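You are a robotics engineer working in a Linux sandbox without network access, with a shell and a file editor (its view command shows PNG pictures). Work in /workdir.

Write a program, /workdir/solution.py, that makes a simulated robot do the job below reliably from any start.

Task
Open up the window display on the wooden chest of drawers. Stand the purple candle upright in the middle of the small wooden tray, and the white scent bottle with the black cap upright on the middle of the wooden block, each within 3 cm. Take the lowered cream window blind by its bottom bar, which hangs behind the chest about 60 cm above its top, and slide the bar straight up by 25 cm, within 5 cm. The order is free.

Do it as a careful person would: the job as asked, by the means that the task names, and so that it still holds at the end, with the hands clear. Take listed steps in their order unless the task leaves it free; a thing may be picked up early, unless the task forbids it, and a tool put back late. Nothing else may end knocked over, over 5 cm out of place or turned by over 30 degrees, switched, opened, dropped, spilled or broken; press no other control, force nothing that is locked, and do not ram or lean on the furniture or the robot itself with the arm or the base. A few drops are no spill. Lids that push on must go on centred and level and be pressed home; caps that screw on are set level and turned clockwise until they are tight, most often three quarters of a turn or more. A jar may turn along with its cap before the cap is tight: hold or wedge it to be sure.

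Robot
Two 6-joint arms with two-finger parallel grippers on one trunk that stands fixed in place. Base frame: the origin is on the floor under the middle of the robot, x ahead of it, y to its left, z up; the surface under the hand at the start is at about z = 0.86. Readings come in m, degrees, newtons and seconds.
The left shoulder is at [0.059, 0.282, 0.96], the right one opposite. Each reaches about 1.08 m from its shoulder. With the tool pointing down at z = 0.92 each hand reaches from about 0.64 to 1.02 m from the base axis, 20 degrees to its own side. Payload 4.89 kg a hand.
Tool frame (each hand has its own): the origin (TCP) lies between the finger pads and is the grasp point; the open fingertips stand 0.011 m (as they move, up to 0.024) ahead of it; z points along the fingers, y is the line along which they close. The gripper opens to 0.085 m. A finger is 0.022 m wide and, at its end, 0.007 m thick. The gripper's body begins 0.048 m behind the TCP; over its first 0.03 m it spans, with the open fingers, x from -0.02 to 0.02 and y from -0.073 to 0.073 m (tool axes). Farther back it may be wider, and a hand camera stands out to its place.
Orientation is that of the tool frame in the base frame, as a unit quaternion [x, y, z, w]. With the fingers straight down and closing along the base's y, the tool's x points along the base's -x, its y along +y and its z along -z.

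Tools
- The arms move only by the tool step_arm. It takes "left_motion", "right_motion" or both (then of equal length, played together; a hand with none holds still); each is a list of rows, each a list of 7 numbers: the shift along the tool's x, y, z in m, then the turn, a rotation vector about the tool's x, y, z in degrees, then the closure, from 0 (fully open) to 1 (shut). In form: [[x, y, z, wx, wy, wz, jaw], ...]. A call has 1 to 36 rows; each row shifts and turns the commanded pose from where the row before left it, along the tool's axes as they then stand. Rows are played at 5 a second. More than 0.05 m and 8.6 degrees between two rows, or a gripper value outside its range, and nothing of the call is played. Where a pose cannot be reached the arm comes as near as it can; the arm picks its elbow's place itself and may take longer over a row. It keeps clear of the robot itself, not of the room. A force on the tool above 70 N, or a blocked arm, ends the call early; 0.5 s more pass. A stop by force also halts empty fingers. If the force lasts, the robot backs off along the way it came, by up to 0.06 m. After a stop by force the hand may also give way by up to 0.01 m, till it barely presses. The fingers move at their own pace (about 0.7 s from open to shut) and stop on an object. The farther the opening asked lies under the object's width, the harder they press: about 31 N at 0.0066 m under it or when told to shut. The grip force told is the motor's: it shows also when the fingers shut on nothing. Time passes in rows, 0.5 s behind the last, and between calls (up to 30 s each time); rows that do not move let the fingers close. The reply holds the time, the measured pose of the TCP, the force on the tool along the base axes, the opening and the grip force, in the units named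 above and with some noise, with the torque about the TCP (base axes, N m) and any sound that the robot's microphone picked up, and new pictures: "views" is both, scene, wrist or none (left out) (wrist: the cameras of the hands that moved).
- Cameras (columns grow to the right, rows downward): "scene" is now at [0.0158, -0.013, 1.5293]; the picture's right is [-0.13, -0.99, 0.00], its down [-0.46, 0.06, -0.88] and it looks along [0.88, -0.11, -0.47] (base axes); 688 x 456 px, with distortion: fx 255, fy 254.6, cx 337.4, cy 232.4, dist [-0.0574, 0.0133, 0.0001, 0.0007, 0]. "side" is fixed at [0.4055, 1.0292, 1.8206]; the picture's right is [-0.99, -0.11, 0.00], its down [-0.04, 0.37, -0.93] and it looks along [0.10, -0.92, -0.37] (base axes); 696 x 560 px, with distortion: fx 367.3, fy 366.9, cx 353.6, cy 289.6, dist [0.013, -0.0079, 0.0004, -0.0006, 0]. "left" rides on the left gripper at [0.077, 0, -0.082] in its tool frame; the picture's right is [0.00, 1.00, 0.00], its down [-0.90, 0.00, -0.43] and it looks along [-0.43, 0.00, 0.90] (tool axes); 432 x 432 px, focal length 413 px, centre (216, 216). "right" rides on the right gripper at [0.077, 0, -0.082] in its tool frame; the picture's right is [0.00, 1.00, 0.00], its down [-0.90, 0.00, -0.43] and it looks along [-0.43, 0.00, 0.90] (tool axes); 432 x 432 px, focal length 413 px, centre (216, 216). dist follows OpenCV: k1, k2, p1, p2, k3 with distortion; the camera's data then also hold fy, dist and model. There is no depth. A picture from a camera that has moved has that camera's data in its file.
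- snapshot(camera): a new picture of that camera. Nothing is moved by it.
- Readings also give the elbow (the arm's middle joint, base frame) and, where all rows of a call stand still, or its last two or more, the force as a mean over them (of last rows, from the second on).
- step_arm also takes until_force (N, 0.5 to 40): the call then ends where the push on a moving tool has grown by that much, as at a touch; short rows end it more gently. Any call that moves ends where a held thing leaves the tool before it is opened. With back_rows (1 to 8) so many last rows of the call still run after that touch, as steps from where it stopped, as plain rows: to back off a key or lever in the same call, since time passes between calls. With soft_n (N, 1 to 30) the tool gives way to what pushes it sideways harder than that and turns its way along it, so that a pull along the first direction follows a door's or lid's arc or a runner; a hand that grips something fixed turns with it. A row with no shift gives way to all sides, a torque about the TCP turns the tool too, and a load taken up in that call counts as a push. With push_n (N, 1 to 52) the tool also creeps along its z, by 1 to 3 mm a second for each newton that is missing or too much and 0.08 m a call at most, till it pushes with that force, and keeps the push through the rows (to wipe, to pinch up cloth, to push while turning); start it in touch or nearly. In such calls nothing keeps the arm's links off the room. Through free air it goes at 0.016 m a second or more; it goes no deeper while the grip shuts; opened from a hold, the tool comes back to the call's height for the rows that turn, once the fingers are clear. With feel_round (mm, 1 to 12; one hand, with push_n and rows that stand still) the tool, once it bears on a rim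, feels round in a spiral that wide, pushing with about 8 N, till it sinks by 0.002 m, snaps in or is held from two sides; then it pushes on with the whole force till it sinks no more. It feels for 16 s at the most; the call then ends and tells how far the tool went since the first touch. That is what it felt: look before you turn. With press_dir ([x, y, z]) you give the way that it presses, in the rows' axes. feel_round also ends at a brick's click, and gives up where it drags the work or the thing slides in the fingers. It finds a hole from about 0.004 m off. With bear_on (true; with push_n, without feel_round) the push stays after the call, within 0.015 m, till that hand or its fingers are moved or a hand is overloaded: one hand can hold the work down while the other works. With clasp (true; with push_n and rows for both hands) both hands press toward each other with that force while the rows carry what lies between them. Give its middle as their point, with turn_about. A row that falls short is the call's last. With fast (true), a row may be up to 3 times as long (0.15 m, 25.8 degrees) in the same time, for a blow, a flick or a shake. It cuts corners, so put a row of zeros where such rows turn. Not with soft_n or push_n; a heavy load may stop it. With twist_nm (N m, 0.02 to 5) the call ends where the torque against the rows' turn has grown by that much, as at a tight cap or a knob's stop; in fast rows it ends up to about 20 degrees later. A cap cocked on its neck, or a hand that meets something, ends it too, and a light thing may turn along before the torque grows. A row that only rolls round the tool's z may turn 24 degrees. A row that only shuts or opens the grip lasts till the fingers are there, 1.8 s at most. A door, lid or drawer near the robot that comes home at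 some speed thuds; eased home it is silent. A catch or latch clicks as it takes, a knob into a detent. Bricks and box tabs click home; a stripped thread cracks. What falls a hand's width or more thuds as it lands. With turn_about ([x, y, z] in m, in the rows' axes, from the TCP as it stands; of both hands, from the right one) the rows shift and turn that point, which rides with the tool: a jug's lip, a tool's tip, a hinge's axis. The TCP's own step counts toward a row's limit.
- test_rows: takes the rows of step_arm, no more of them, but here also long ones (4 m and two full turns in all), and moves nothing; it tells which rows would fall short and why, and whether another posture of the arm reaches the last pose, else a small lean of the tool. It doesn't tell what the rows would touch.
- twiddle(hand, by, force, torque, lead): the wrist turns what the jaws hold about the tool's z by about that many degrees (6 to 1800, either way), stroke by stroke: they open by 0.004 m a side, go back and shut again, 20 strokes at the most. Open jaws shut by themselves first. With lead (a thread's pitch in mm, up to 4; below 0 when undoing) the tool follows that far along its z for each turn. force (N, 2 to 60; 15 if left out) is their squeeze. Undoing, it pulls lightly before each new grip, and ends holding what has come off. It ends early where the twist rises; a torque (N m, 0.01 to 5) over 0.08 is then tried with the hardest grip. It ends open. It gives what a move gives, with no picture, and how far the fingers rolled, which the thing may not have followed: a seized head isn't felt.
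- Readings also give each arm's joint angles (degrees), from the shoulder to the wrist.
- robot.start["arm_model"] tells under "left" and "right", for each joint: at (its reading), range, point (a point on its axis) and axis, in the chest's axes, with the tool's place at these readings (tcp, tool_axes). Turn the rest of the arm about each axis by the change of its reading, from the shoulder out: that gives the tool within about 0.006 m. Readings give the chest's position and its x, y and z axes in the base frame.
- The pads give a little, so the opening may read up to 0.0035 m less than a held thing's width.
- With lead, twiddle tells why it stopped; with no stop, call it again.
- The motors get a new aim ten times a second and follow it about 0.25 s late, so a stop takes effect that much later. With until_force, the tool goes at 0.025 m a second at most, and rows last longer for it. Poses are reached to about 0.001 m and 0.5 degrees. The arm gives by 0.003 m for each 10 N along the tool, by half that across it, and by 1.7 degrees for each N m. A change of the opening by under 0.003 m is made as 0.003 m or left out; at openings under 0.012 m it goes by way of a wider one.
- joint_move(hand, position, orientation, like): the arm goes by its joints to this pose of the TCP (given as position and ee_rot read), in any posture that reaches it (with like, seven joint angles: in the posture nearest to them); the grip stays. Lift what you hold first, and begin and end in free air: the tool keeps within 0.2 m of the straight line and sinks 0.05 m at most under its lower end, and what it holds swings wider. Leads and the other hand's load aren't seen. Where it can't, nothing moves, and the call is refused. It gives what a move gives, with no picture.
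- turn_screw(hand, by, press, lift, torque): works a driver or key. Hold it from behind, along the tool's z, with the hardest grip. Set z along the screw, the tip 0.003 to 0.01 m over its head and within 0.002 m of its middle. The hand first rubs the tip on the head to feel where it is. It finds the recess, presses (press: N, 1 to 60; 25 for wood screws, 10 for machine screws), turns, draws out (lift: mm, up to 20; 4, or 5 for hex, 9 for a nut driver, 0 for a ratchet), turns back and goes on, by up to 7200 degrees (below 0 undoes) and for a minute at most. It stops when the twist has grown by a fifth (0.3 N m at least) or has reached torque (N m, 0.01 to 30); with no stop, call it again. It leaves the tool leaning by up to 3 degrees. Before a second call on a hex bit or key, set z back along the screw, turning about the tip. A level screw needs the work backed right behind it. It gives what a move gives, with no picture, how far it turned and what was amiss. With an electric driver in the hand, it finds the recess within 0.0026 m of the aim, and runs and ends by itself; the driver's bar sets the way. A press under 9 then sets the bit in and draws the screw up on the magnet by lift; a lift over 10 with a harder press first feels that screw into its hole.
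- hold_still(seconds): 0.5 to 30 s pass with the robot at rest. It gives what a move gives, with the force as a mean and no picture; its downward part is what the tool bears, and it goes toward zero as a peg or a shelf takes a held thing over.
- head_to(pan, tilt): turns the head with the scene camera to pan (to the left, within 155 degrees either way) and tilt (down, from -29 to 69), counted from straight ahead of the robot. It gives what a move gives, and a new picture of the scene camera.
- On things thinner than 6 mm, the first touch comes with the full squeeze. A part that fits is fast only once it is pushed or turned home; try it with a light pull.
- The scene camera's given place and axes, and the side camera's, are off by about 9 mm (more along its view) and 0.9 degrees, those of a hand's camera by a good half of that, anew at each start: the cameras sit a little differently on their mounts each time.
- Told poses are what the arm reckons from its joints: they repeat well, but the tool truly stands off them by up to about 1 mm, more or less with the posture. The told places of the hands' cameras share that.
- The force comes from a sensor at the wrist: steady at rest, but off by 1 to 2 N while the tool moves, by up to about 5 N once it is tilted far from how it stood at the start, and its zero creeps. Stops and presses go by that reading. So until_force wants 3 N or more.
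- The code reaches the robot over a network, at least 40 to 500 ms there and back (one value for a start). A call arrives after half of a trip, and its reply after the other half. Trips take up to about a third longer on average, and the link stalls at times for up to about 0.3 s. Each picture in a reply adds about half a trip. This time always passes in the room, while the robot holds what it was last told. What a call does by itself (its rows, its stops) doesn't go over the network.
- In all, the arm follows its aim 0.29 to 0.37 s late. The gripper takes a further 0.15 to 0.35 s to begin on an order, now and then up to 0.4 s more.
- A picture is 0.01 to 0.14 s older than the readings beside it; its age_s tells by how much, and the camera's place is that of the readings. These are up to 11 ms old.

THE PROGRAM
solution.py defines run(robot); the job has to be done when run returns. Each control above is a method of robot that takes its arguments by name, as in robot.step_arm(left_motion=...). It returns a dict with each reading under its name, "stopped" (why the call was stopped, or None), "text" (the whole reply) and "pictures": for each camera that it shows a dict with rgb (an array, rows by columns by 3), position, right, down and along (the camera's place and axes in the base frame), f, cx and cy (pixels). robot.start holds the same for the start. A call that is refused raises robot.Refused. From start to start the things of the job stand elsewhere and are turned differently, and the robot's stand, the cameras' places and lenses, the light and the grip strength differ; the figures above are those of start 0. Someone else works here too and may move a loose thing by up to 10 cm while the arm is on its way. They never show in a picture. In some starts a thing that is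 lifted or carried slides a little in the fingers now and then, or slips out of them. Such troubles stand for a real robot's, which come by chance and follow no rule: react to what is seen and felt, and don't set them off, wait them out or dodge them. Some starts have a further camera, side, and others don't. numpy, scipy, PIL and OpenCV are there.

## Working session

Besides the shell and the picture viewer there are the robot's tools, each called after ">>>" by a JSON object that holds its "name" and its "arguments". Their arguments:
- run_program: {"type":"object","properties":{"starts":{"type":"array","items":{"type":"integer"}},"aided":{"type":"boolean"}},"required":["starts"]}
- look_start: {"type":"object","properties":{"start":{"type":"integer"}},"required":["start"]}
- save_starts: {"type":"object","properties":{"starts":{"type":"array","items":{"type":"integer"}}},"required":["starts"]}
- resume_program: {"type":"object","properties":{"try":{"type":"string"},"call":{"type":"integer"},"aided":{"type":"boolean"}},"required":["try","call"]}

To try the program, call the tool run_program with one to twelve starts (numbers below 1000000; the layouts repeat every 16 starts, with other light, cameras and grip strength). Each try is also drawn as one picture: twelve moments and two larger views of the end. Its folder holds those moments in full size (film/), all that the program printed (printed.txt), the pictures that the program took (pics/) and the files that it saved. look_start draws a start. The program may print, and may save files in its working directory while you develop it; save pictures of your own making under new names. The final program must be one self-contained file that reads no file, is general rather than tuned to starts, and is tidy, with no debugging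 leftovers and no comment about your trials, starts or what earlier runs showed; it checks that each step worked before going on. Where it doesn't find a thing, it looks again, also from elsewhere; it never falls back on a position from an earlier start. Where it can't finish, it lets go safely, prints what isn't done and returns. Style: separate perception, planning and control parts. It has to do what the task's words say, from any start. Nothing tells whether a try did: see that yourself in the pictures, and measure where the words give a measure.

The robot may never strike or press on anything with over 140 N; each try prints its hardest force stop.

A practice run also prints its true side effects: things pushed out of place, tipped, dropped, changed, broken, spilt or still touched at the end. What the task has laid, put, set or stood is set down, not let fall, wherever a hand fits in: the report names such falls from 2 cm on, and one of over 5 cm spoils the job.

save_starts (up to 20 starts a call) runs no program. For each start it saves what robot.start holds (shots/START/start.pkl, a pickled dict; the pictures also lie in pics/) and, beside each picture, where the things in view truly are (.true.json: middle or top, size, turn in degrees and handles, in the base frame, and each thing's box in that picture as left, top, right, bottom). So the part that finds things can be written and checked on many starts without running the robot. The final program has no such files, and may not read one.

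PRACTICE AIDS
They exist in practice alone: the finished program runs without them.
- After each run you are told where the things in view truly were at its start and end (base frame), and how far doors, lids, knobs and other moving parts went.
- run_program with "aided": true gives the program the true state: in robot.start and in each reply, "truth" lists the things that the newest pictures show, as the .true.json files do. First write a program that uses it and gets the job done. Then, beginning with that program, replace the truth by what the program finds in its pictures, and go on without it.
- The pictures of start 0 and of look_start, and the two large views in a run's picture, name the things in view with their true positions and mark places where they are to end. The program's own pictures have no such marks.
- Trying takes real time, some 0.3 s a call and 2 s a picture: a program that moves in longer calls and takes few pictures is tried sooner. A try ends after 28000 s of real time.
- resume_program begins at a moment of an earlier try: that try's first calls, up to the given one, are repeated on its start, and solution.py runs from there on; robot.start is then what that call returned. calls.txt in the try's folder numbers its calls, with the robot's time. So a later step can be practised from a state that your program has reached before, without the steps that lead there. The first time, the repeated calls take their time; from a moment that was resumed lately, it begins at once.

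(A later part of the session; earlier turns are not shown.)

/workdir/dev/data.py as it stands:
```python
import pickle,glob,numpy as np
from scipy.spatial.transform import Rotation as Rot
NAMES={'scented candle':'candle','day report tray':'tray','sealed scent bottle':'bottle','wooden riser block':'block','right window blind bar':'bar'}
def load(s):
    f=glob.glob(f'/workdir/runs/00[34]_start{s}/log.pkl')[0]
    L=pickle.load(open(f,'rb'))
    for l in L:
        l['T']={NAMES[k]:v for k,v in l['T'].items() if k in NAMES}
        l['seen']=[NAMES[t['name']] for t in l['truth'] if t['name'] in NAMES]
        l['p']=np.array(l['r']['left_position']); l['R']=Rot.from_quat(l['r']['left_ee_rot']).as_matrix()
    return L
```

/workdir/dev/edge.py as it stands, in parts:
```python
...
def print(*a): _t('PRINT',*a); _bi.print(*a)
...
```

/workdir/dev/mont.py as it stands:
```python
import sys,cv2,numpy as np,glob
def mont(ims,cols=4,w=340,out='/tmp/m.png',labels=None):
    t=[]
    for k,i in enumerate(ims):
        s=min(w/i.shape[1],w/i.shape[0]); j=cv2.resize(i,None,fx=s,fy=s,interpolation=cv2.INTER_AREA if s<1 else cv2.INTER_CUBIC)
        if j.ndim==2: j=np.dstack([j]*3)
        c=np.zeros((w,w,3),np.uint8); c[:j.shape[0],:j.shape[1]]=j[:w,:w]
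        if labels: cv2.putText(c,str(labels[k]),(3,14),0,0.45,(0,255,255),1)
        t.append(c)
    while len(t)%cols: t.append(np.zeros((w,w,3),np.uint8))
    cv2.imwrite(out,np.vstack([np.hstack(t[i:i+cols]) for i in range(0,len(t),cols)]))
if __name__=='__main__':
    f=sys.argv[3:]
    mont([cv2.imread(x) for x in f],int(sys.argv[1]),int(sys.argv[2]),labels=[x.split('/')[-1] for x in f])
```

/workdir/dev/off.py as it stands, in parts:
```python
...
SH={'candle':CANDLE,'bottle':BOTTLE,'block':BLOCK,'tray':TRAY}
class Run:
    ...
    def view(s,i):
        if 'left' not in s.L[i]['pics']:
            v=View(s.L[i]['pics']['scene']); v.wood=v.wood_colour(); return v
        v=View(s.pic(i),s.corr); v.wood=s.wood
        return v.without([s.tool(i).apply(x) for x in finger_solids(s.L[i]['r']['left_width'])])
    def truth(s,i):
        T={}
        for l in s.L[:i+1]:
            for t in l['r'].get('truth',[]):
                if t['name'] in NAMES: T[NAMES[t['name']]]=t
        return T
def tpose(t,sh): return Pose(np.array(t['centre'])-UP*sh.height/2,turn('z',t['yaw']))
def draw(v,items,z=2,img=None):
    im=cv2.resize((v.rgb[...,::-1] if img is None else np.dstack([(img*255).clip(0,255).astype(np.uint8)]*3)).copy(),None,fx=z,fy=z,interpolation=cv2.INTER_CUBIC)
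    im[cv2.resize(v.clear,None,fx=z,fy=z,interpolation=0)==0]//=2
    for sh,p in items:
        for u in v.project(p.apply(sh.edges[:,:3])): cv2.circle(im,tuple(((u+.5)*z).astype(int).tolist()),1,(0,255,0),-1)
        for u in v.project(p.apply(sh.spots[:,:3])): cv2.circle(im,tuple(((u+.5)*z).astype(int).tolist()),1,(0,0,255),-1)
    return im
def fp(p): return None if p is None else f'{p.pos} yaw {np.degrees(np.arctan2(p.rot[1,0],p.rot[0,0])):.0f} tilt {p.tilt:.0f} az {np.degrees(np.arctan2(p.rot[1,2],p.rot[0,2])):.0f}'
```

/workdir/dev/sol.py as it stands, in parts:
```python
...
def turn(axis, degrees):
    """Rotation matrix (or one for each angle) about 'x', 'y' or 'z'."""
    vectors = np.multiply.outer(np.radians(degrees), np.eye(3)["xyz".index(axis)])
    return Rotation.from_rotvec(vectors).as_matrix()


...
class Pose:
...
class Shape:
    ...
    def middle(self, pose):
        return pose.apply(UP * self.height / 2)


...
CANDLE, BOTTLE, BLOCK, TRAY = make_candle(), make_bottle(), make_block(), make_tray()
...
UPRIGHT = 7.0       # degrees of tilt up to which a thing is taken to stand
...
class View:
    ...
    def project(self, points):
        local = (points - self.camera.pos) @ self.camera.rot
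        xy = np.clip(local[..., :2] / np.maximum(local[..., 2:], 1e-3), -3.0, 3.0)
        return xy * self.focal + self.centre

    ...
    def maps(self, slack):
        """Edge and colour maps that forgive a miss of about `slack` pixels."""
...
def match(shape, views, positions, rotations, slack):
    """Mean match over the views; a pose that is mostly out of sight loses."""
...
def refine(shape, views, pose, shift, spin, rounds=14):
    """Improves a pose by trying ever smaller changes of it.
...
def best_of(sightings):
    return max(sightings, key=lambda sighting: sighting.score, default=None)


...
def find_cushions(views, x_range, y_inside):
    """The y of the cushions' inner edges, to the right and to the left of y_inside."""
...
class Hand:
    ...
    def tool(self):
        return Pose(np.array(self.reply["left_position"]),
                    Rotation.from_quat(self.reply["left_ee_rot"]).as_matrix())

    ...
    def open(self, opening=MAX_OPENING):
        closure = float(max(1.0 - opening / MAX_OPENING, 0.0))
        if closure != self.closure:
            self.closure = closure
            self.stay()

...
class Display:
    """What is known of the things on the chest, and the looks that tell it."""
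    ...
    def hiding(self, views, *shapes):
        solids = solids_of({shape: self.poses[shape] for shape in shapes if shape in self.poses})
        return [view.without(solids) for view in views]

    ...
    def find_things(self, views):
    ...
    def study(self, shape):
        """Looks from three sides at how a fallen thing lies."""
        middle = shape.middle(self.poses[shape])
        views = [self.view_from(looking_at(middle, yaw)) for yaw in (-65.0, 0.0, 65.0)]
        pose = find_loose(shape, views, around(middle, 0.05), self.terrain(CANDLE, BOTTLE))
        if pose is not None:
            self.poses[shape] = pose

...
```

```bash
cd /workdir; cat > /tmp/a.py <<'E'
import sys; sys.path.insert(0,'/workdir/dev')
from off import *
for s,i in ((16,18),(17,18),(18,25),(19,10),(20,25),(21,25)):
    R=Run(f'007_start{s}'); T=R.truth(i+1)
    print(s,{k:v for k,v in T['bottle'].items() if k not in('name',)})
    print('   corr',fp(R.corr))
E
python3 /tmp/a.py; for s in 16 18 20; do echo == $s; grep -n -B3 -A1 "find_loose bottle" runs/007_start$s/trace.txt | cut -c1-160 | sed -n 1,200p | grep -E "scores|find_loose bottle" | head -24; done
```

```text
16 {'centre': [0.491, 0.122, 0.887], 'size': [0.055, 0.055, 0.13], 'yaw': 111.0, 'tilt': 90, 'foot_top_z': [0.86, 0.915]}
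   corr [ 0.0019 -0.0006 -0.0049] yaw -0 tilt 0 az 0
17 {'centre': [0.44, 0.236, 0.887], 'size': [0.055, 0.055, 0.13], 'yaw': -1.0, 'tilt': 90, 'foot_top_z': [0.86, 0.915]}
   corr [-0.0033  0.0046 -0.014 ] yaw 0 tilt 0 az 0
18 {'centre': [0.499, 0.12, 0.887], 'size': [0.055, 0.055, 0.13], 'yaw': 113.0, 'tilt': 90, 'foot_top_z': [0.86, 0.915]}
   corr [-0.0005 -0.0042 -0.0033] yaw -0 tilt 0 az 0
19 {'centre': [0.472, 0.267, 0.887], 'size': [0.055, 0.055, 0.13], 'yaw': 94.0, 'tilt': 90, 'foot_top_z': [0.86, 0.915]}
   corr [0.0004 0.0003 0.0002] yaw -0 tilt 0 az 0
20 {'centre': [0.445, 0.151, 0.887], 'size': [0.055, 0.055, 0.13], 'yaw': -112.0, 'tilt': 90, 'foot_top_z': [0.86, 0.915]}
   corr [ 0.003   0.0019 -0.0053] yaw -0 tilt 0 az 0
21 {'centre': [0.5, 0.057, 0.887], 'size': [0.055, 0.055, 0.13], 'yaw': 91.0, 'tilt': 90, 'foot_top_z': [0.86, 0.915]}
   corr [ 0.0034  0.0066 -0.0004] yaw 0 tilt 0 az 0
== 16
28-      scores [0.63, 0.34, 0.63, 0.32]
30-      scores [0.64, 0.65, 0.36, 0.39]
31:  find_loose bottle -> P([0.3858 0.1312 0.86  ] yaw -32 tilt 0 az 0) (1.9s)
32-      scores [0.69, 0.56, 0.69, 0.56]
70-      scores [0.38, 0.4, 0.34, 0.4, 0.62, 0.62, 0.54, 0.54, 0.62, 0.62, 0.54, 0.54, 0.4]
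72-      scores [0.64, 0.64, 0.39, 0.33]
73:  find_loose bottle -> P([0.3861 0.1309 0.86  ] yaw -32 tilt 0 az 0) (1.9s)
74-      scores [0.69, 0.55, 0.69, 0.56]
124-      scores [0.38, 0.34, 0.35, 0.35]
125-      scores [0.38, 0.42, 0.38, 0.46, 0.55, 0.55, 0.55, 0.55, 0.6, 0.6, 0.54, 0.58, 0.38]
126:  find_loose bottle -> P([ 0.5843 -0.0462  0.9633] yaw -111 tilt 73 az -87) (5.6s)
127-      scores [0.69, 0.55, 0.69, 0.55]
137-      scores [0.29, 0.27, 0.28, 0.28]
138-      scores [0.29, 0.35, 0.28, 0.37, 0.29, 0.32, 0.25, 0.32, 0.28, 0.3, 0.26, 0.32, 0.29]
139:  find_loose bottle -> None (6.1s)
176-      scores [0.32, 0.37, 0.35, 0.36]
177-      scores [0.4, 0.42, 0.37, 0.42, 0.54, 0.55, 0.6, 0.6, 0.52, 0.52, 0.54, 0.58, 0.37]
178:  find_loose bottle -> P([ 0.5792 -0.0458  0.9644] yaw -105 tilt 72 az -86) (6.7s)
179-      scores [0.7, 0.55, 0.7, 0.55]
189-      scores [0.28, 0.27, 0.27, 0.27]
190-      scores [0.3, 0.3, 0.29, 0.3, 0.29, 0.3, 0.26, 0.33, 0.28, 0.31, 0.26, 0.35, 0.28]
191:  find_loose bottle -> None (5.6s)
234-      scores [0.45, 0.46, 0.42, 0.42]
235-      scores [0.54, 0.56, 0.54, 0.56, 0.63, 0.66, 0.55, 0.55, 0.53, 0.53, 0.6, 0.61, 0.46]
== 18
28-      scores [0.68, 0.68, 0.32, 0.34]
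30-      scores [0.67, 0.67, 0.36, 0.36]
31:  find_loose bottle -> P([0.4728 0.132  0.86  ] yaw 54 tilt 0 az 0) (2.0s)
32-      scores [0.7, 0.55, 0.55, 0.55]
81-      scores [0.67, 0.72, 0.32, 0.42, 0.4, 0.4, 0.41, 0.41, 0.57, 0.63, 0.39, 0.4, 0.64]
83-      scores [0.66, 0.66, 0.4, 0.36]
84:  find_loose bottle -> P([0.4731 0.1322 0.86  ] yaw 56 tilt 0 az 0) (1.9s)
85-      scores [0.69, 0.55, 0.55, 0.69]
130-      scores [0.69, 0.69, 0.32, 0.33]
132-      scores [0.66, 0.66, 0.41, 0.4]
133:  find_loose bottle -> P([0.473  0.1325 0.86  ] yaw 54 tilt 0 az 0) (1.6s)
134-      scores [0.69, 0.55, 0.55, 0.69]
172-      scores [0.35, 0.39, 0.4, 0.34]
173-      scores [0.38, 0.4, 0.41, 0.41, 0.61, 0.62, 0.59, 0.61, 0.53, 0.58, 0.46, 0.47, 0.4]
174:  find_loose bottle -> P([0.5545 0.1503 0.904 ] yaw 18 tilt 103 az -153) (6.2s)
175-      scores [0.69, 0.55, 0.55, 0.55]
185-      scores [0.26, 0.28, 0.25, 0.26]
186-      scores [0.3, 0.35, 0.27, 0.35, 0.6, 0.6, 0.6, 0.6, 0.6, 0.6, 0.34, 0.34, 0.28]
187:  find_loose bottle -> P([0.5578 0.1454 0.8846] yaw -139 tilt 89 az -156) (5.9s)
222-      scores [0.35, 0.41, 0.41, 0.34]
223-      scores [0.38, 0.41, 0.41, 0.41, 0.6, 0.6, 0.49, 0.49, 0.59, 0.62, 0.45, 0.47, 0.41]
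224:  find_loose bottle -> P([ 0.4262 -0.0538  0.9804] yaw -64 tilt 71 az -92) (7.1s)
225-      scores [0.69, 0.55, 0.55, 0.55]
235-      scores [0.3, 0.3, 0.28, 0.28]
== 20
28-      scores [0.65, 0.32, 0.65, 0.33]
30-      scores [0.66, 0.66, 0.39, 0.34]
31:  find_loose bottle -> P([0.454  0.1602 0.86  ] yaw 30 tilt 0 az 0) (1.8s)
32-      scores [0.64, 0.72, 0.64, 0.72]
70-      scores [0.34, 0.37, 0.36, 0.37, 0.65, 0.65, 0.65, 0.65, 0.52, 0.52, 0.51, 0.52, 0.34]
72-      scores [0.66, 0.66, 0.65, 0.36]
73:  find_loose bottle -> P([0.4532 0.1604 0.86  ] yaw 30 tilt 0 az 0) (1.8s)
74-      scores [0.65, 0.72, 0.65, 0.72]
109-      scores [0.34, 0.4, 0.35, 0.36, 0.65, 0.65, 0.51, 0.52, 0.65, 0.65, 0.61, 0.62, 0.33]
111-      scores [0.65, 0.65, 0.65, 0.32]
112:  find_loose bottle -> P([0.4533 0.1602 0.86  ] yaw 31 tilt 0 az 0) (1.6s)
113-      scores [0.64, 0.72, 0.64, 0.72]
163-      scores [0.36, 0.37, 0.4, 0.4]
164-      scores [0.37, 0.36, 0.36, 0.36, 0.6, 0.62, 0.59, 0.5, 0.56, 0.56, 0.62, 0.62, 0.4]
165:  find_loose bottle -> P([ 0.5687 -0.0442  0.9641] yaw -109 tilt 72 az -86) (6.3s)
166-      scores [0.64, 0.72, 0.64, 0.72]
176-      scores [0.3, 0.31, 0.29, 0.27]
177-      scores [0.3, 0.32, 0.31, 0.31, 0.26, 0.32, 0.27, 0.27, 0.27, 0.32, 0.27, 0.32, 0.31]
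178:  find_loose bottle -> None (5.5s)
226-      scores [0.37, 0.37, 0.4, 0.39]
227-      scores [0.36, 0.36, 0.37, 0.42, 0.61, 0.61, 0.56, 0.56, 0.64, 0.63, 0.48, 0.48, 0.4]
228:  find_loose bottle -> P([ 0.5648 -0.0461  0.9618] yaw -110 tilt 72 az -83) (6.7s)
229-      scores [0.64, 0.71, 0.64, 0.71]
239-      scores [0.3, 0.3, 0.27, 0.27]
```

```bash
cd /workdir; cat > /tmp/a.py <<'E'
import sys; sys.path.insert(0,'/workdir/dev')
from off import *
ims=[]
for s,i in ((16,18),(18,25),(20,25)):
    R=Run(f'007_start{s}'); T=R.truth(i+1); c=np.array(T['bottle']['centre'])
    V=[R.view(i),R.view(i+1)]
    S=[]
    for yaw in range(0,360,15):
        rot=turn('z',yaw)@turn('y',90)
        S.append(refine(BOTTLE,V,Pose(c-rot[:,2]*.065,rot),(.004,.004,0),(0,0,5)))
    b=best_of(S); print(s,fp(b.pose),BOTTLE.middle(b.pose),c,b.score)
    v=V[1]
    im=draw(v,[(BOTTLE,b.pose)],2); ims.append(im)
    m=v.maps(0)[1]
    ims.append((np.dstack([m[0],m[2],m[3]])*255).astype(np.uint8))
mont(ims,2,700)
E
python3 /tmp/a.py
```

```text
16 [0.5556 0.1115 0.887 ] yaw 168 tilt 90 az 168 [0.4921 0.125  0.887 ] [0.491 0.122 0.887] 0.5301597119220041
18 [0.5561 0.1456 0.887 ] yaw -157 tilt 90 az -157 [0.4963 0.1202 0.887 ] [0.499 0.12  0.887] 0.5830037645071185
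20 [0.4971 0.1291 0.887 ] yaw 158 tilt 90 az 158 [0.4368 0.1536 0.887 ] [0.445 0.151 0.887] 0.5703466571115002
```

View /tmp/m.png

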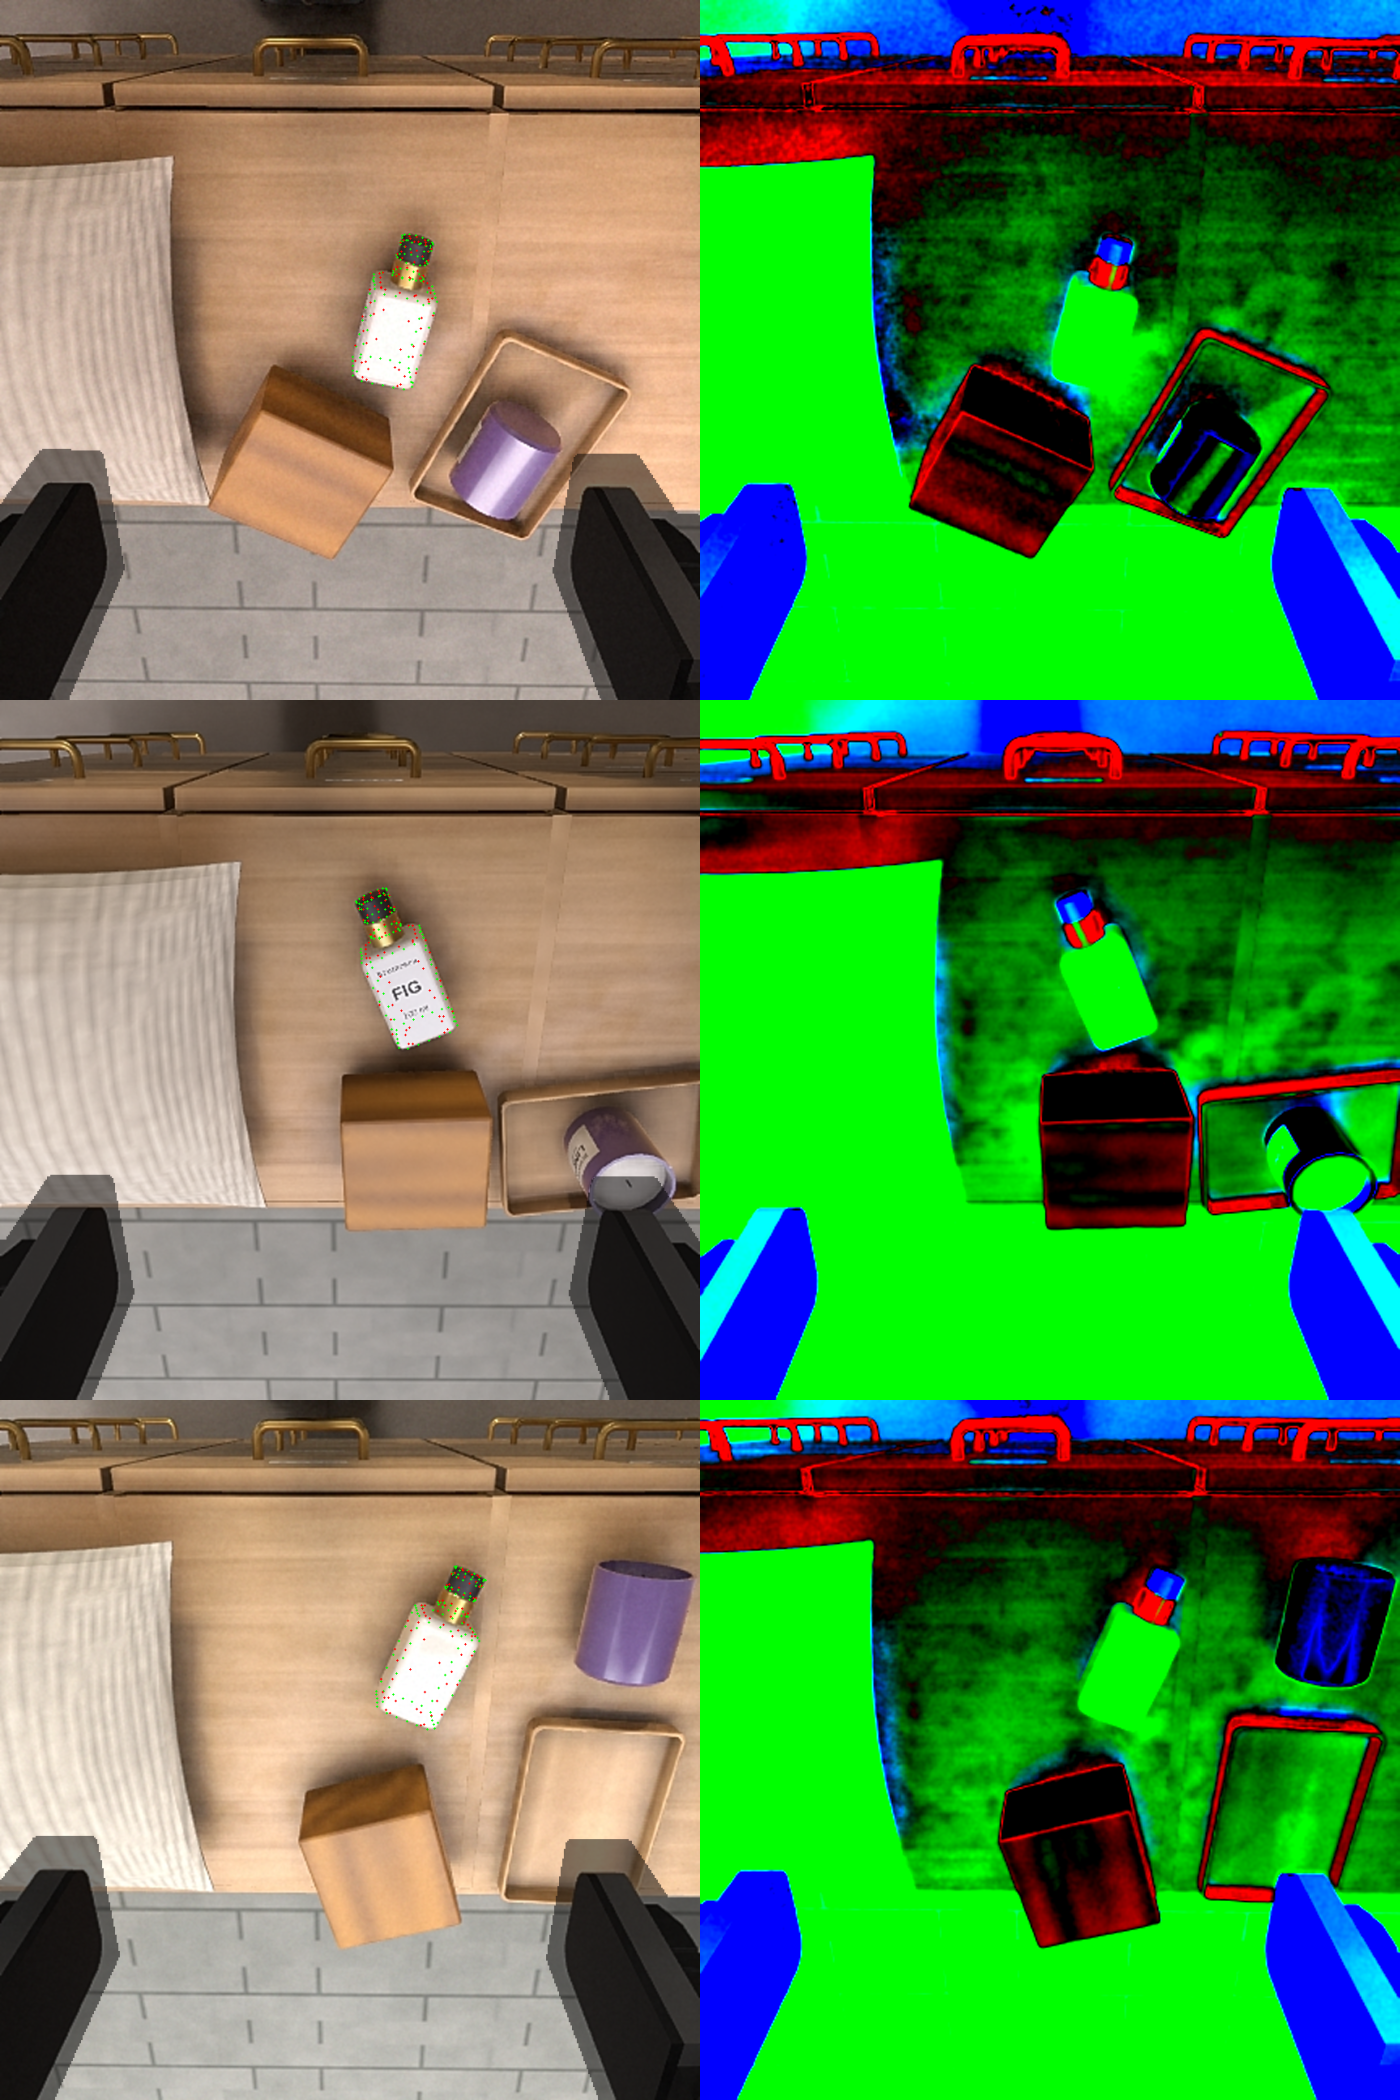

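```bash
cd /workdir; cat > /tmp/a.py <<'E'
import sys; sys.path.insert(0,'/workdir/dev')
from off import *
ims=[]
for s,I in ((20,(12,13,14,16)),):
    R=Run(f'007_start{s}'); T=R.truth(I[0]); c=np.array(T['candle']['centre']); print(T['candle'])
    V=[R.view(i) for i in I]
    S=[]
    for yaw in range(0,360,15):
        rot=turn('z',yaw)@turn('y',90)
        S.append(refine(CANDLE,V[:3],Pose(c-rot[:,2]*.0425,rot),(.004,.004,0),(0,0,5)))
    for b in sorted(S,key=lambda b:-b.score)[:6]: print(s,fp(b.pose),CANDLE.middle(b.pose),c,b.score)
    b=best_of(S)
    for v in V: ims.append(draw(v,[(CANDLE,b.pose)],2))
    for v in V:
        m=v.maps(0)[1]
        ims.append((np.dstack([m[4],m[1],m[3]])*255).astype(np.uint8))
mont(ims,4,480)
E
python3 /tmp/a.py; grep -n "DROPPED\|find_loose candle\|find_again candle\|choose_plan candle\|PIC" runs/007_start21/trace.txt | cut -c1-170 | sed -n 10,45p
```

```text
{'name': 'scented candle', 'centre': [0.423, 0.307, 0.898], 'size': [0.076, 0.074, 0.085], 'yaw': -93.0, 'tilt': 90, 'foot_top_z': [0.848, 0.947]}
20 [0.3766 0.3116 0.898 ] yaw -3 tilt 90 az -3 [0.4191 0.3095 0.898 ] [0.423 0.307 0.898] 0.5055104083446508
20 [0.3766 0.3116 0.898 ] yaw -3 tilt 90 az -3 [0.4191 0.3095 0.898 ] [0.423 0.307 0.898] 0.5055061669869468
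20 [0.3766 0.3116 0.898 ] yaw -3 tilt 90 az -3 [0.4191 0.3095 0.898 ] [0.423 0.307 0.898] 0.5055012438291594
20 [0.3763 0.3135 0.898 ] yaw -7 tilt 90 az -7 [0.4186 0.3086 0.898 ] [0.423 0.307 0.898] 0.49068862823902615
20 [0.4613 0.3078 0.898 ] yaw 178 tilt 90 az 178 [0.4188 0.3092 0.898 ] [0.423 0.307 0.898] 0.4273983020851473
20 [0.4613 0.3079 0.898 ] yaw 178 tilt 90 az 178 [0.4188 0.3093 0.898 ] [0.423 0.307 0.898] 0.4273918001149946
44:  choose_plan candle -> Plan(w 0.076 pick P([0.4469 0.3363 0.918 ] yaw 179 tilt 180 az 0) place P([0.6528 0.3638 0.922 ] yaw 180 tilt 180 az 0) cost 0.0054) (0.2s)
46:27 PIC 8 ['left'] [('candle', [0.448, 0.339, 0.902], 0), ('bottle', [0.464, 0.065, 0.925], 0)]
48:  find_again candle -> P([0.4481 0.3374 0.86  ] yaw -4 tilt 0 az 0) (0.4s)
51:29 PIC 9 ['left'] [('candle', [0.448, 0.339, 0.902], 0), ('bottle', [0.464, 0.065, 0.925], 0)]
53:  find_again candle -> P([0.4488 0.3387 0.86  ] yaw -2 tilt 0 az 0) (0.5s)
60:DROPPED candle P([0.5512 0.3675 0.9646] yaw 178 tilt 180 az -46)
64:37 PIC 10 ['left'] [('candle', [0.474, 0.367, 0.898], 90), ('bottle', [0.464, 0.065, 0.925], 0)]
66:39 PIC 11 ['left'] [('candle', [0.474, 0.367, 0.898], 90), ('bottle', [0.464, 0.065, 0.925], 0)]
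71:  find_loose candle -> P([0.4302 0.3613 0.8932] yaw -44 tilt 88 az 4) (7.5s)
79:41 PIC 12 ['left'] [('candle', [0.474, 0.367, 0.898], 90), ('bottle', [0.464, 0.065, 0.925], 0)]
81:43 PIC 13 ['left'] [('candle', [0.474, 0.367, 0.898], 90), ('bottle', [0.464, 0.065, 0.925], 0)]
83:45 PIC 14 ['left'] [('candle', [0.474, 0.367, 0.898], 90), ('bottle', [0.464, 0.065, 0.925], 0)]
86:  find_loose candle -> P([0.4299 0.3627 0.8985] yaw -89 tilt 90 az 3) (6.8s)
90:47 PIC 15 ['left'] [('candle', [0.474, 0.367, 0.898], 90), ('bottle', [0.464, 0.065, 0.925], 0)]
94:  choose_plan candle -> Plan(w 0.076 pick P([0.4898 0.3656 0.8984] yaw -177 tilt 145 az -177) place P([0.6528 0.3637 0.924 ] yaw -106 tilt 125 az 74) cost 0.0321) (0.1
97:51 PIC 16 ['left'] [('candle', [0.474, 0.367, 0.898], 90), ('bottle', [0.464, 0.065, 0.925], 0)]
99:  find_again candle -> None (0.4s)
103:54 PIC 17 ['left'] [('candle', [0.474, 0.367, 0.898], 90), ('bottle', [0.464, 0.065, 0.925], 0)]
105:56 PIC 18 ['left'] [('candle', [0.474, 0.367, 0.898], 90), ('bottle', [0.464, 0.065, 0.925], 0)]
110:  find_loose candle -> P([0.4301 0.3604 0.8939] yaw -49 tilt 87 az 4) (6.7s)
118:58 PIC 19 ['left'] [('candle', [0.474, 0.367, 0.898], 90), ('bottle', [0.464, 0.065, 0.925], 0)]
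120:60 PIC 20 ['left'] [('candle', [0.474, 0.367, 0.898], 90), ('bottle', [0.464, 0.065, 0.925], 0)]
122:62 PIC 21 ['left'] [('candle', [0.474, 0.367, 0.898], 90), ('bottle', [0.464, 0.065, 0.925], 0)]
125:  find_loose candle -> P([0.4307 0.3625 0.8967] yaw -81 tilt 89 az 3) (6.0s)
129:64 PIC 22 ['left'] [('candle', [0.474, 0.367, 0.898], 90), ('bottle', [0.464, 0.065, 0.925], 0)]
136:68 PIC 23 ['left'] [('candle', [0.474, 0.367, 0.898], 90), ('bottle', [0.464, 0.065, 0.925], 0)]
141:70 PIC 24 ['left'] [('candle', [0.474, 0.367, 0.898], 90), ('bottle', [0.464, 0.065, 0.925], 0)]
150:DROPPED bottle P([0.5756 0.0668 1.059 ] yaw 180 tilt 180 az 180)
155:79 PIC 25 ['left'] [('candle', [0.474, 0.367, 0.898], 90), ('bottle', [0.5, 0.057, 0.887], 90)]
157:81 PIC 26 ['left'] [('candle', [0.474, 0.367, 0.898], 90), ('bottle', [0.5, 0.057, 0.887], 90)]
162:  find_loose candle -> P([0.4291 0.3615 0.8986] yaw -40 tilt 88 az 3) (6.6s)
171:83 PIC 27 ['left'] [('candle', [0.474, 0.367, 0.898], 90), ('bottle', [0.5, 0.057, 0.887], 90)]
173:85 PIC 28 ['left'] [('candle', [0.474, 0.367, 0.898], 90), ('bottle', [0.5, 0.057, 0.887], 90)]
175:87 PIC 29 ['left'] [('candle', [0.474, 0.367, 0.898], 90), ('bottle', [0.5, 0.057, 0.887], 90)]
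180:89 PIC 30 ['left'] [('candle', [0.474, 0.367, 0.898], 90), ('bottle', [0.5, 0.057, 0.887], 90)]
182:91 PIC 31 ['left'] [('candle', [0.474, 0.367, 0.898], 90), ('bottle', [0.5, 0.057, 0.887], 90)]
```

View /tmp/m.png

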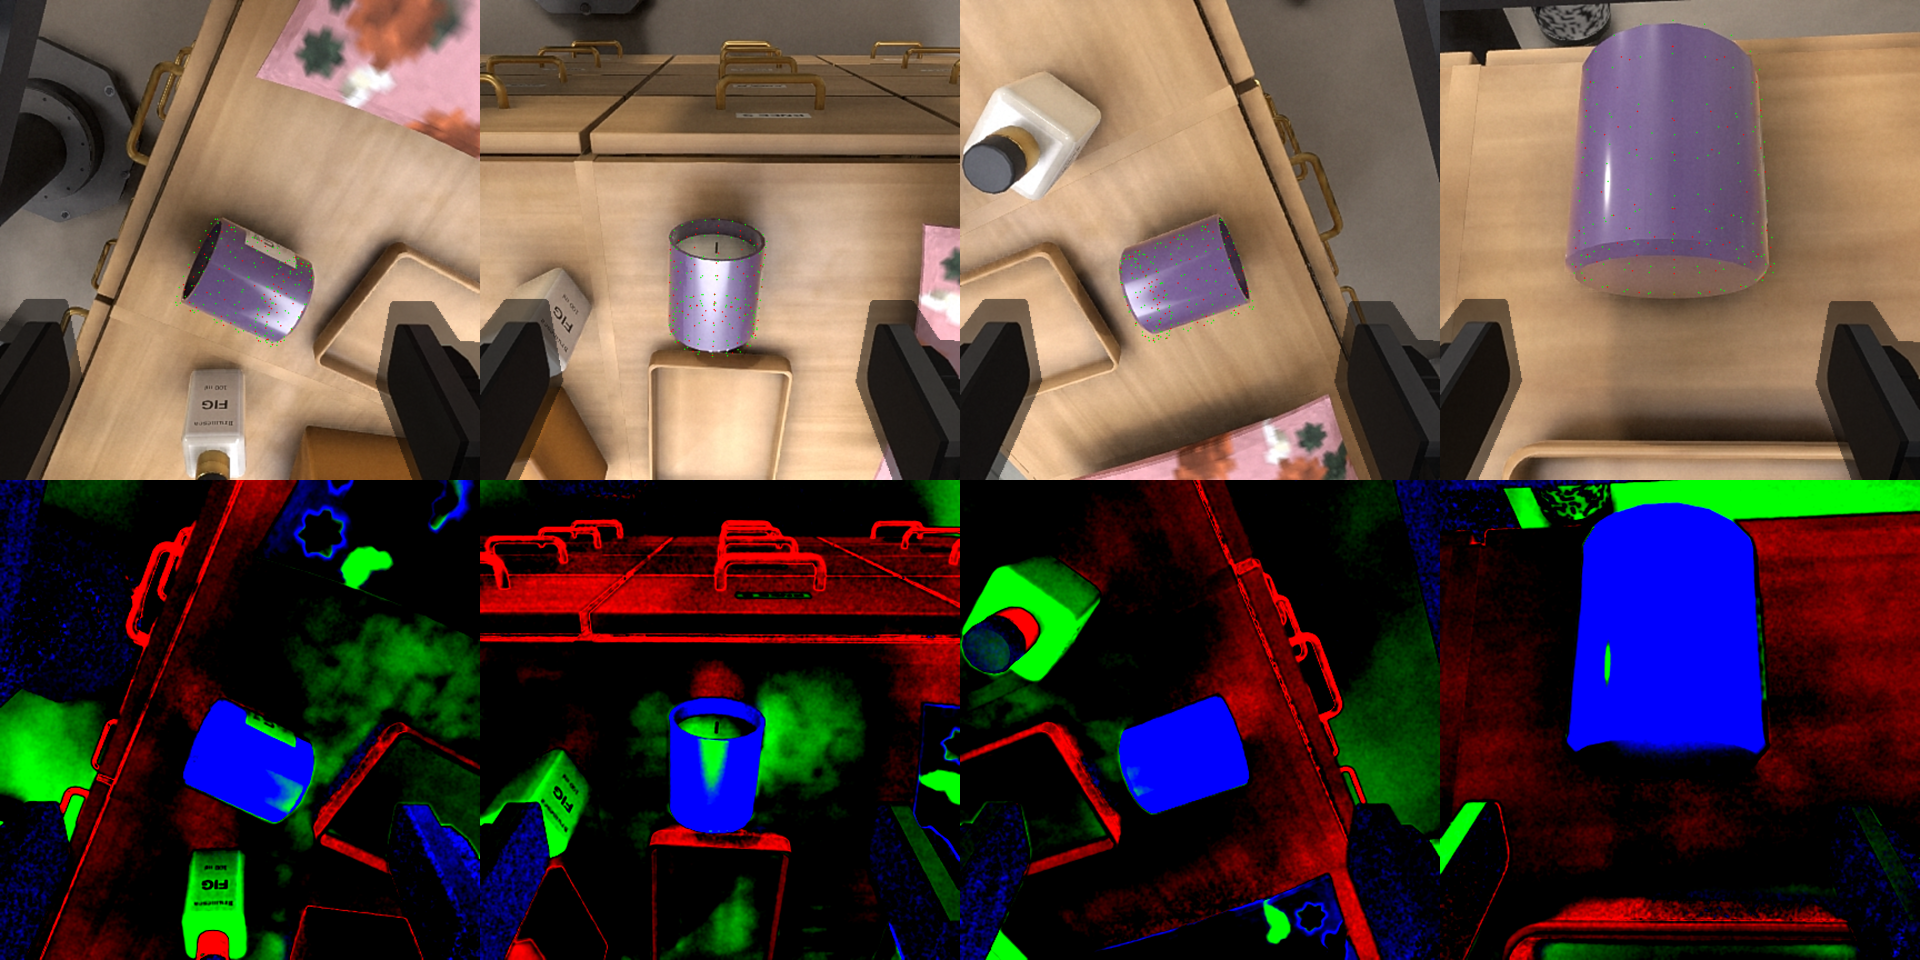

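```bash
cd /workdir; nproc; free -g | head -2; cat > dev/ev3.py <<'E'
"""offline evaluation of the survey + study on logged runs: ev3.py glob [all]"""
import os; os.environ['OMP_NUM_THREADS']='1'; os.environ['OPENBLAS_NUM_THREADS']='1'
import sys,re; sys.path.insert(0,'/workdir/dev')
from off import *
import sol
from multiprocessing import Pool
cv2.setNumThreads(1)
def groups(R):
    G=[]; i=0; n=len(R.L)
    hi=lambda k: k<n and 'left' in R.L[k]['pics'] and R.tool(k).rot[2,2]<-.99 and abs(R.tool(k).pos[2]-1.35)<.01
    while i<n:
        if hi(i) and hi(i+1):
            j=i+2
            while hi(j): j+=1
            st=[]
            while j+2<n and abs(abs((R.tool(j).yaw-R.tool(j+2).yaw+180)%360-180)-130)<3: st.append(j); j+=3
            G.append((i,st)); i=j
        else: i+=1
    return G
def handle(name):
    m=re.findall(r'find_bar -> \[([^\]]*)\]',open(f'/workdir/runs/{name}/trace.txt').read())
    return np.array(m[-1].split(),float)
def desc(sh,p,t):
    if p is None: return f'{sh.name} NONE (true {t["centre"]} tilt {t.get("tilt")})'
    e=(sh.middle(p)-t['centre'])*1000
    return f'{sh.name} e {e.round().astype(int)} tilt {p.tilt:.0f}/{t.get("tilt")} az {np.degrees(np.arctan2(p.rot[1,2],p.rot[0,2])):.0f}'+(' !!!' if np.abs(e).max()>14 or abs(p.tilt-t.get('tilt',0))>12 else '')
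def job(a):
    name,i,st,g0=a; R=Run(name); T=R.truth(i+1); out=[]
    last=[]; bo=sol.best_of
    def b2(s):
        s=list(s); last[:]=sorted([round(float(x.score),2) for x in s])[::-1]; return bo(s)
    D=Display(None,None,None,handle(name))
    def cush(V):
        D.cushions=find_cushions(D.hiding(V,*D.poses),(D.x_range[0]+.05,D.x_range[1]-.1),np.mean([p.pos[1] for p in D.poses.values()]))
    if g0!=i:
        T0=R.truth(g0+1); D.poses={SH[k]:tpose(T0[k],SH[k]) for k in ('candle','bottle')}
        for k in ('block','tray'): D.poses[SH[k]]=tpose(T0[k],SH[k])
        cush([R.view(g0),R.view(g0+1)])
    t=time.process_time(); V=[R.view(i),R.view(i+1)]; D.find_things(V)
    sc=lambda sh,V: match(sh,V,D.poses[sh].pos[None],D.poses[sh].rot[None],.001)[0] if sh in D.poses else 0
    out.append(f'{name} #{i} '+' | '.join(desc(SH[k],D.poses.get(SH[k]),T[k])+f' s{sc(SH[k],V):.2f}' for k in ('candle','bottle'))+''.join(f' | {k} '+('NONE !!!' if SH[k] not in D.poses else f'{np.hypot(*(D.poses[SH[k]].pos-T[k]["centre"])[:2])*1000:.0f}') for k in ('block','tray'))+f' {time.process_time()-t:.0f}s')
    for j in st:
        V=[R.view(j+k) for k in range(3)]; c=(R.tool(j).pos+R.tool(j+2).pos)/2
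        for sh in (CANDLE,BOTTLE):
            if sh in D.poses and D.poses[sh].tilt>UPRIGHT and np.hypot(*(sh.middle(D.poses[sh])-c-[.05,0,0])[:2])<.06:
                it=iter(V); D.view_from=lambda t: next(it); D.study(sh)
                p=D.poses.get(sh); fl=0
                if p is not None:
                    rot=p.rot@turn('y',180); fl=refine(sh,V,Pose(sh.middle(p)-rot[:,2]*sh.height/2,rot),(.003,)*3,(3,3,3)).score
                out.append(f'      study #{j} '+desc(sh,p,T[sh.name])+f' s{sc(sh,V):.2f} flipped {fl:.2f}')
    return '\n'.join(out)
if __name__=='__main__':
    jobs=[]
    for d in sorted(sum([glob.glob('/workdir/runs/'+g) for g in sys.argv[1].split(',')],[])):
        name=d.split('/')[-1]; R=Run(name); seen=set(); G=groups(R)
        for i,st in G:
            T=R.truth(i+1); key=tuple(np.round(np.r_[T['candle']['centre'],T['bottle']['centre']]*100))
            fallen=max(T['candle'].get('tilt',0),T['bottle'].get('tilt',0))>5
            if key not in seen and (fallen or len(sys.argv)>2): jobs.append((name,i,st,G[0][0]))
            seen.add(key)
    with Pool(os.cpu_count()) as p:
        for r in p.imap(job,jobs): print(r,flush=True)
E
time python3 dev/ev3.py '007*'
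```

```text
2
               total        used        free      shared  buff/cache   available
Mem:               3           0           3           0           0           3
007_start16 #10 candle e [2 3 0] tilt 91/90 az -23 s0.62 | bottle e [1 2 0] tilt 0/0 az 0 s0.63 | block 4 | tray 4 11s
      study #12 candle e [2 0 1] tilt 85/90 az -26 s0.60 flipped 0.47
007_start16 #18 candle e [ 3  3 -1] tilt 91/90 az -23 s0.62 | bottle e [  97 -230   96] tilt 73/90 az -87 !!! s0.60 | block 5 | tray 4 14s
007_start16 #38 candle e [ 6 -1 -5] tilt 87/90 az -90 s0.67 | bottle e [ 39 -29 -29] tilt 79/90 az 2 !!! s0.33 | block 4 | tray 3 15s
      study #40 candle e [ 1  2 -1] tilt 91/90 az -89 s0.53 flipped 0.52
      study #40 bottle e [-2  1  2] tilt 89/90 az 91 s0.58 flipped 0.29
      study #43 candle e [0 0 0] tilt 90/90 az -89 s0.55 flipped 0.50
007_start17 #10 candle e [ 39   6 -32] tilt 95/90 az -93 !!! s0.67 | bottle e [3 0 0] tilt 0/0 az 0 s0.64 | block 3 | tray 4 12s
      study #12 candle e [1 0 3] tilt 89/90 az -1 s0.58 flipped 0.56
007_start17 #18 candle e [ 38   5 -32] tilt 93/90 az -91 !!! s0.66 | bottle e [ 4 -1  7] tilt 97/90 az 91 s0.65 | block 3 | tray 4 16s
      study #20 bottle e [1 0 4] tilt 91/90 az 88 s0.58 flipped 0.32
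      study #23 candle e [1 0 3] tilt 89/90 az -1 s0.58 flipped 0.56
007_start17 #29 candle e [ 37   6 -31] tilt 95/90 az -93 !!! s0.66 | bottle e [ 3 -1  0] tilt 0/0 az 0 s0.64 | block 3 | tray 3 11s
      study #31 candle e [1 0 4] tilt 89/90 az -2 s0.58 flipped 0.56
007_start17 #36 candle e [ 13  -5 -19] tilt 53/90 az -0 !!! s0.73 | bottle e [ 2 -2  0] tilt 0/0 az 0 s0.64 | block 3 | tray 1 11s
      study #38 candle e [ 1 -2  2] tilt 88/90 az -90 s0.60 flipped 0.55
007_start18 #12 candle e [-1  1 -1] tilt 25/24 az -170 s0.72 | bottle e [-1  0  0] tilt 0/0 az 0 s0.66 | block 2 | tray 4 11s
      study #14 candle e [ 1 -1 -2] tilt 24/24 az -174 s0.73 flipped 0.37
007_start18 #25 candle e [ 0  1 -3] tilt 0/0 az 0 s0.68 | bottle e [-1  2  2] tilt 103/90 az -153 !!! s0.62 | block 1 | tray 5 10s
      study #27 bottle e [-1 -1 -2] tilt 89/90 az -156 s0.60 flipped 0.25
007_start19 #10 candle e [-1  3  1] tilt 0/0 az 0 s0.70 | bottle e [-4  4  6] tilt 98/90 az 114 s0.62 | block 3 | tray 5 10s
      study #12 bottle e [-3  2  1] tilt 92/90 az 116 s0.56 flipped 0.27
007_start19 #18 candle e [  3   5 -23] tilt 90/90 az 8 !!! s0.59 | bottle e [-3  3  5] tilt 98/90 az 115 s0.63 | block 3 | tray 5 15s
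      study #20 bottle e [-1  1  1] tilt 90/90 az 116 s0.57 flipped 0.27
      study #23 candle e [  3   5 -23] tilt 90/90 az 8 !!! s0.33 flipped 0.39
007_start19 #29 candle e [  5  11 -27] tilt 97/90 az -83 !!! s0.59 | bottle e [1 3 0] tilt 0/0 az 0 s0.66 | block 3 | tray 5 11s
      study #31 candle e [  5  11 -27] tilt 97/90 az -83 !!! s0.29 flipped 0.29
007_start20 #10 candle e [-10   3   0] tilt 91/90 az -3 s0.65 | bottle e [-8  2  0] tilt 0/0 az 0 s0.65 | block 12 | tray 12 11s
      study #12 candle e [  0   2 -11] tilt 90/90 az -3 s0.61 flipped 0.54
007_start20 #25 candle e [-10   3  -3] tilt 91/90 az -3 s0.64 | bottle e [ 128 -257   97] tilt 72/90 az -86 !!! s0.62 | block 11 | tray 12 16s
007_start20 #155 candle e [-9  4 -4] tilt 90/90 az -3 s0.64 | bottle e [ 131 -260   90] tilt 71/90 az -84 !!! s0.63 | block 11 | tray 12 15s
007_start21 #10 candle e [-1 -3 -3] tilt 88/90 az 4 s0.57 | bottle e [-1 -4  0] tilt 0/0 az 0 s0.57 | block 4 | tray 5 11s
      study #12 candle e [-2 -2  0] tilt 90/90 az 3 s0.52 flipped 0.47
007_start21 #25 candle e [-2 -3  2] tilt 88/90 az 3 s0.57 | bottle e [-3 -4  9] tilt 110/90 az -176 !!! s0.62 | block 5 | tray 5 15s
      study #27 bottle e [ 0 -1 -1] tilt 98/90 az -179 s0.56 flipped 0.23
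      study #30 candle e [-2 -2  1] tilt 89/90 az 4 s0.52 flipped 0.47
007_start21 #36 candle e [-1 -3 -3] tilt 88/90 az 4 s0.58 | bottle e [ 0 -4  0] tilt 0/0 az 0 s0.67 | block 4 | tray 5 11s
      study #38 candle e [-2 -2  1] tilt 90/90 az 3 s0.52 flipped 0.47
real	3m1.386s
user	5m43.358s
sys	0m4.750s
```

```bash
cd /workdir; cat > /tmp/a.py <<'E'
import sys; sys.path.insert(0,'/workdir/dev')
from off import *
ims=[]
for s,I,az in ((17,(10,11,12,13),0),(19,(18,23,24,25),None),(16,(38,43,44,45),None)):
    R=Run(f'007_start{s}'); T=R.truth(I[-1]); c=np.array(T['candle']['centre']); print(T['candle'])
    V=[R.view(i) for i in I]
    S=[]
    for yaw in range(0,360,15):
        rot=turn('z',yaw)@turn('y',90)
        S.append(refine(CANDLE,V,Pose(c-rot[:,2]*.0425,rot),(.004,.004,0),(0,0,5)))
    for b in sorted(S,key=lambda b:-b.score)[:6]: print(s,fp(b.pose),CANDLE.middle(b.pose),c,b.score)
    b=best_of(S)
    for v in V:
        u=v.project(c).astype(int)*3; im=draw(v,[(CANDLE,b.pose)],3); u=np.clip(u,230,1296-230)
        ims.append(im[u[1]-230:u[1]+230,u[0]-230:u[0]+230])
mont(ims,4,460)
E
python3 /tmp/a.py
```

```text
{'name': 'scented candle', 'centre': [0.629, 0.383, 0.902], 'size': [0.076, 0.074, 0.085], 'yaw': 88.0, 'tilt': 90, 'foot_top_z': [0.863, 0.941]}
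17 [0.5895 0.3834 0.902 ] yaw -2 tilt 90 az -2 [0.632 0.382 0.902] [0.629 0.383 0.902] 0.5613693919040634
17 [0.5895 0.3834 0.902 ] yaw -2 tilt 90 az -2 [0.632 0.382 0.902] [0.629 0.383 0.902] 0.5613650175032499
17 [0.5895 0.3834 0.902 ] yaw -2 tilt 90 az -2 [0.632 0.382 0.902] [0.629 0.383 0.902] 0.5613647041489842
17 [0.5895 0.379  0.902 ] yaw 5 tilt 90 az 5 [0.6318 0.383  0.902 ] [0.629 0.383 0.902] 0.5082032393538282
17 [0.5884 0.3862 0.902 ] yaw -8 tilt 90 az -8 [0.6305 0.3804 0.902 ] [0.629 0.383 0.902] 0.49815071135257644
17 [0.5876 0.3849 0.902 ] yaw -9 tilt 90 az -9 [0.6296 0.3782 0.902 ] [0.629 0.383 0.902] 0.47874705843591964
{'name': 'scented candle', 'centre': [0.417, 0.438, 0.898], 'size': [0.076, 0.074, 0.085], 'yaw': 97.0, 'tilt': 90, 'foot_top_z': [0.847, 0.949]}
19 [0.3728 0.4341 0.898 ] yaw 9 tilt 90 az 9 [0.4148 0.4405 0.898 ] [0.417 0.438 0.898] 0.46692201782286
19 [0.3728 0.4341 0.898 ] yaw 9 tilt 90 az 9 [0.4148 0.4405 0.898 ] [0.417 0.438 0.898] 0.4669137919023925
19 [0.3728 0.4341 0.898 ] yaw 9 tilt 90 az 9 [0.4148 0.4405 0.898 ] [0.417 0.438 0.898] 0.46689746416904504
19 [0.3728 0.4341 0.898 ] yaw 8 tilt 90 az 8 [0.4149 0.4399 0.898 ] [0.417 0.438 0.898] 0.4661800869378783
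19 [0.3735 0.4411 0.898 ] yaw 3 tilt 90 az 3 [0.4159 0.4433 0.898 ] [0.417 0.438 0.898] 0.4297469244300796
19 [0.4577 0.4479 0.898 ] yaw -171 tilt 90 az -171 [0.4157 0.4414 0.898 ] [0.417 0.438 0.898] 0.37642036231229575
{'name': 'scented candle', 'centre': [0.475, 0.087, 0.897], 'size': [0.076, 0.074, 0.085], 'yaw': 1.0, 'tilt': 90, 'foot_top_z': [0.844, 0.95]}
16 [0.4732 0.1307 0.897 ] yaw -87 tilt 90 az -87 [0.4753 0.0883 0.897 ] [0.475 0.087 0.897] 0.5365472455477664
16 [0.4732 0.1307 0.897 ] yaw -87 tilt 90 az -87 [0.4753 0.0883 0.897 ] [0.475 0.087 0.897] 0.5365447365273374
16 [0.4767 0.1301 0.897 ] yaw -90 tilt 90 az -90 [0.4765 0.0876 0.897 ] [0.475 0.087 0.897] 0.5331181084122181
16 [0.4693 0.1307 0.897 ] yaw -83 tilt 90 az -83 [0.4747 0.0886 0.897 ] [0.475 0.087 0.897] 0.505062035441363
16 [0.4759 0.0444 0.897 ] yaw 90 tilt 90 az 90 [0.4756 0.0869 0.897 ] [0.475 0.087 0.897] 0.45653170845141716
16 [0.4759 0.0443 0.897 ] yaw 90 tilt 90 az 90 [0.4756 0.0868 0.897 ] [0.475 0.087 0.897] 0.45651902090814794
```

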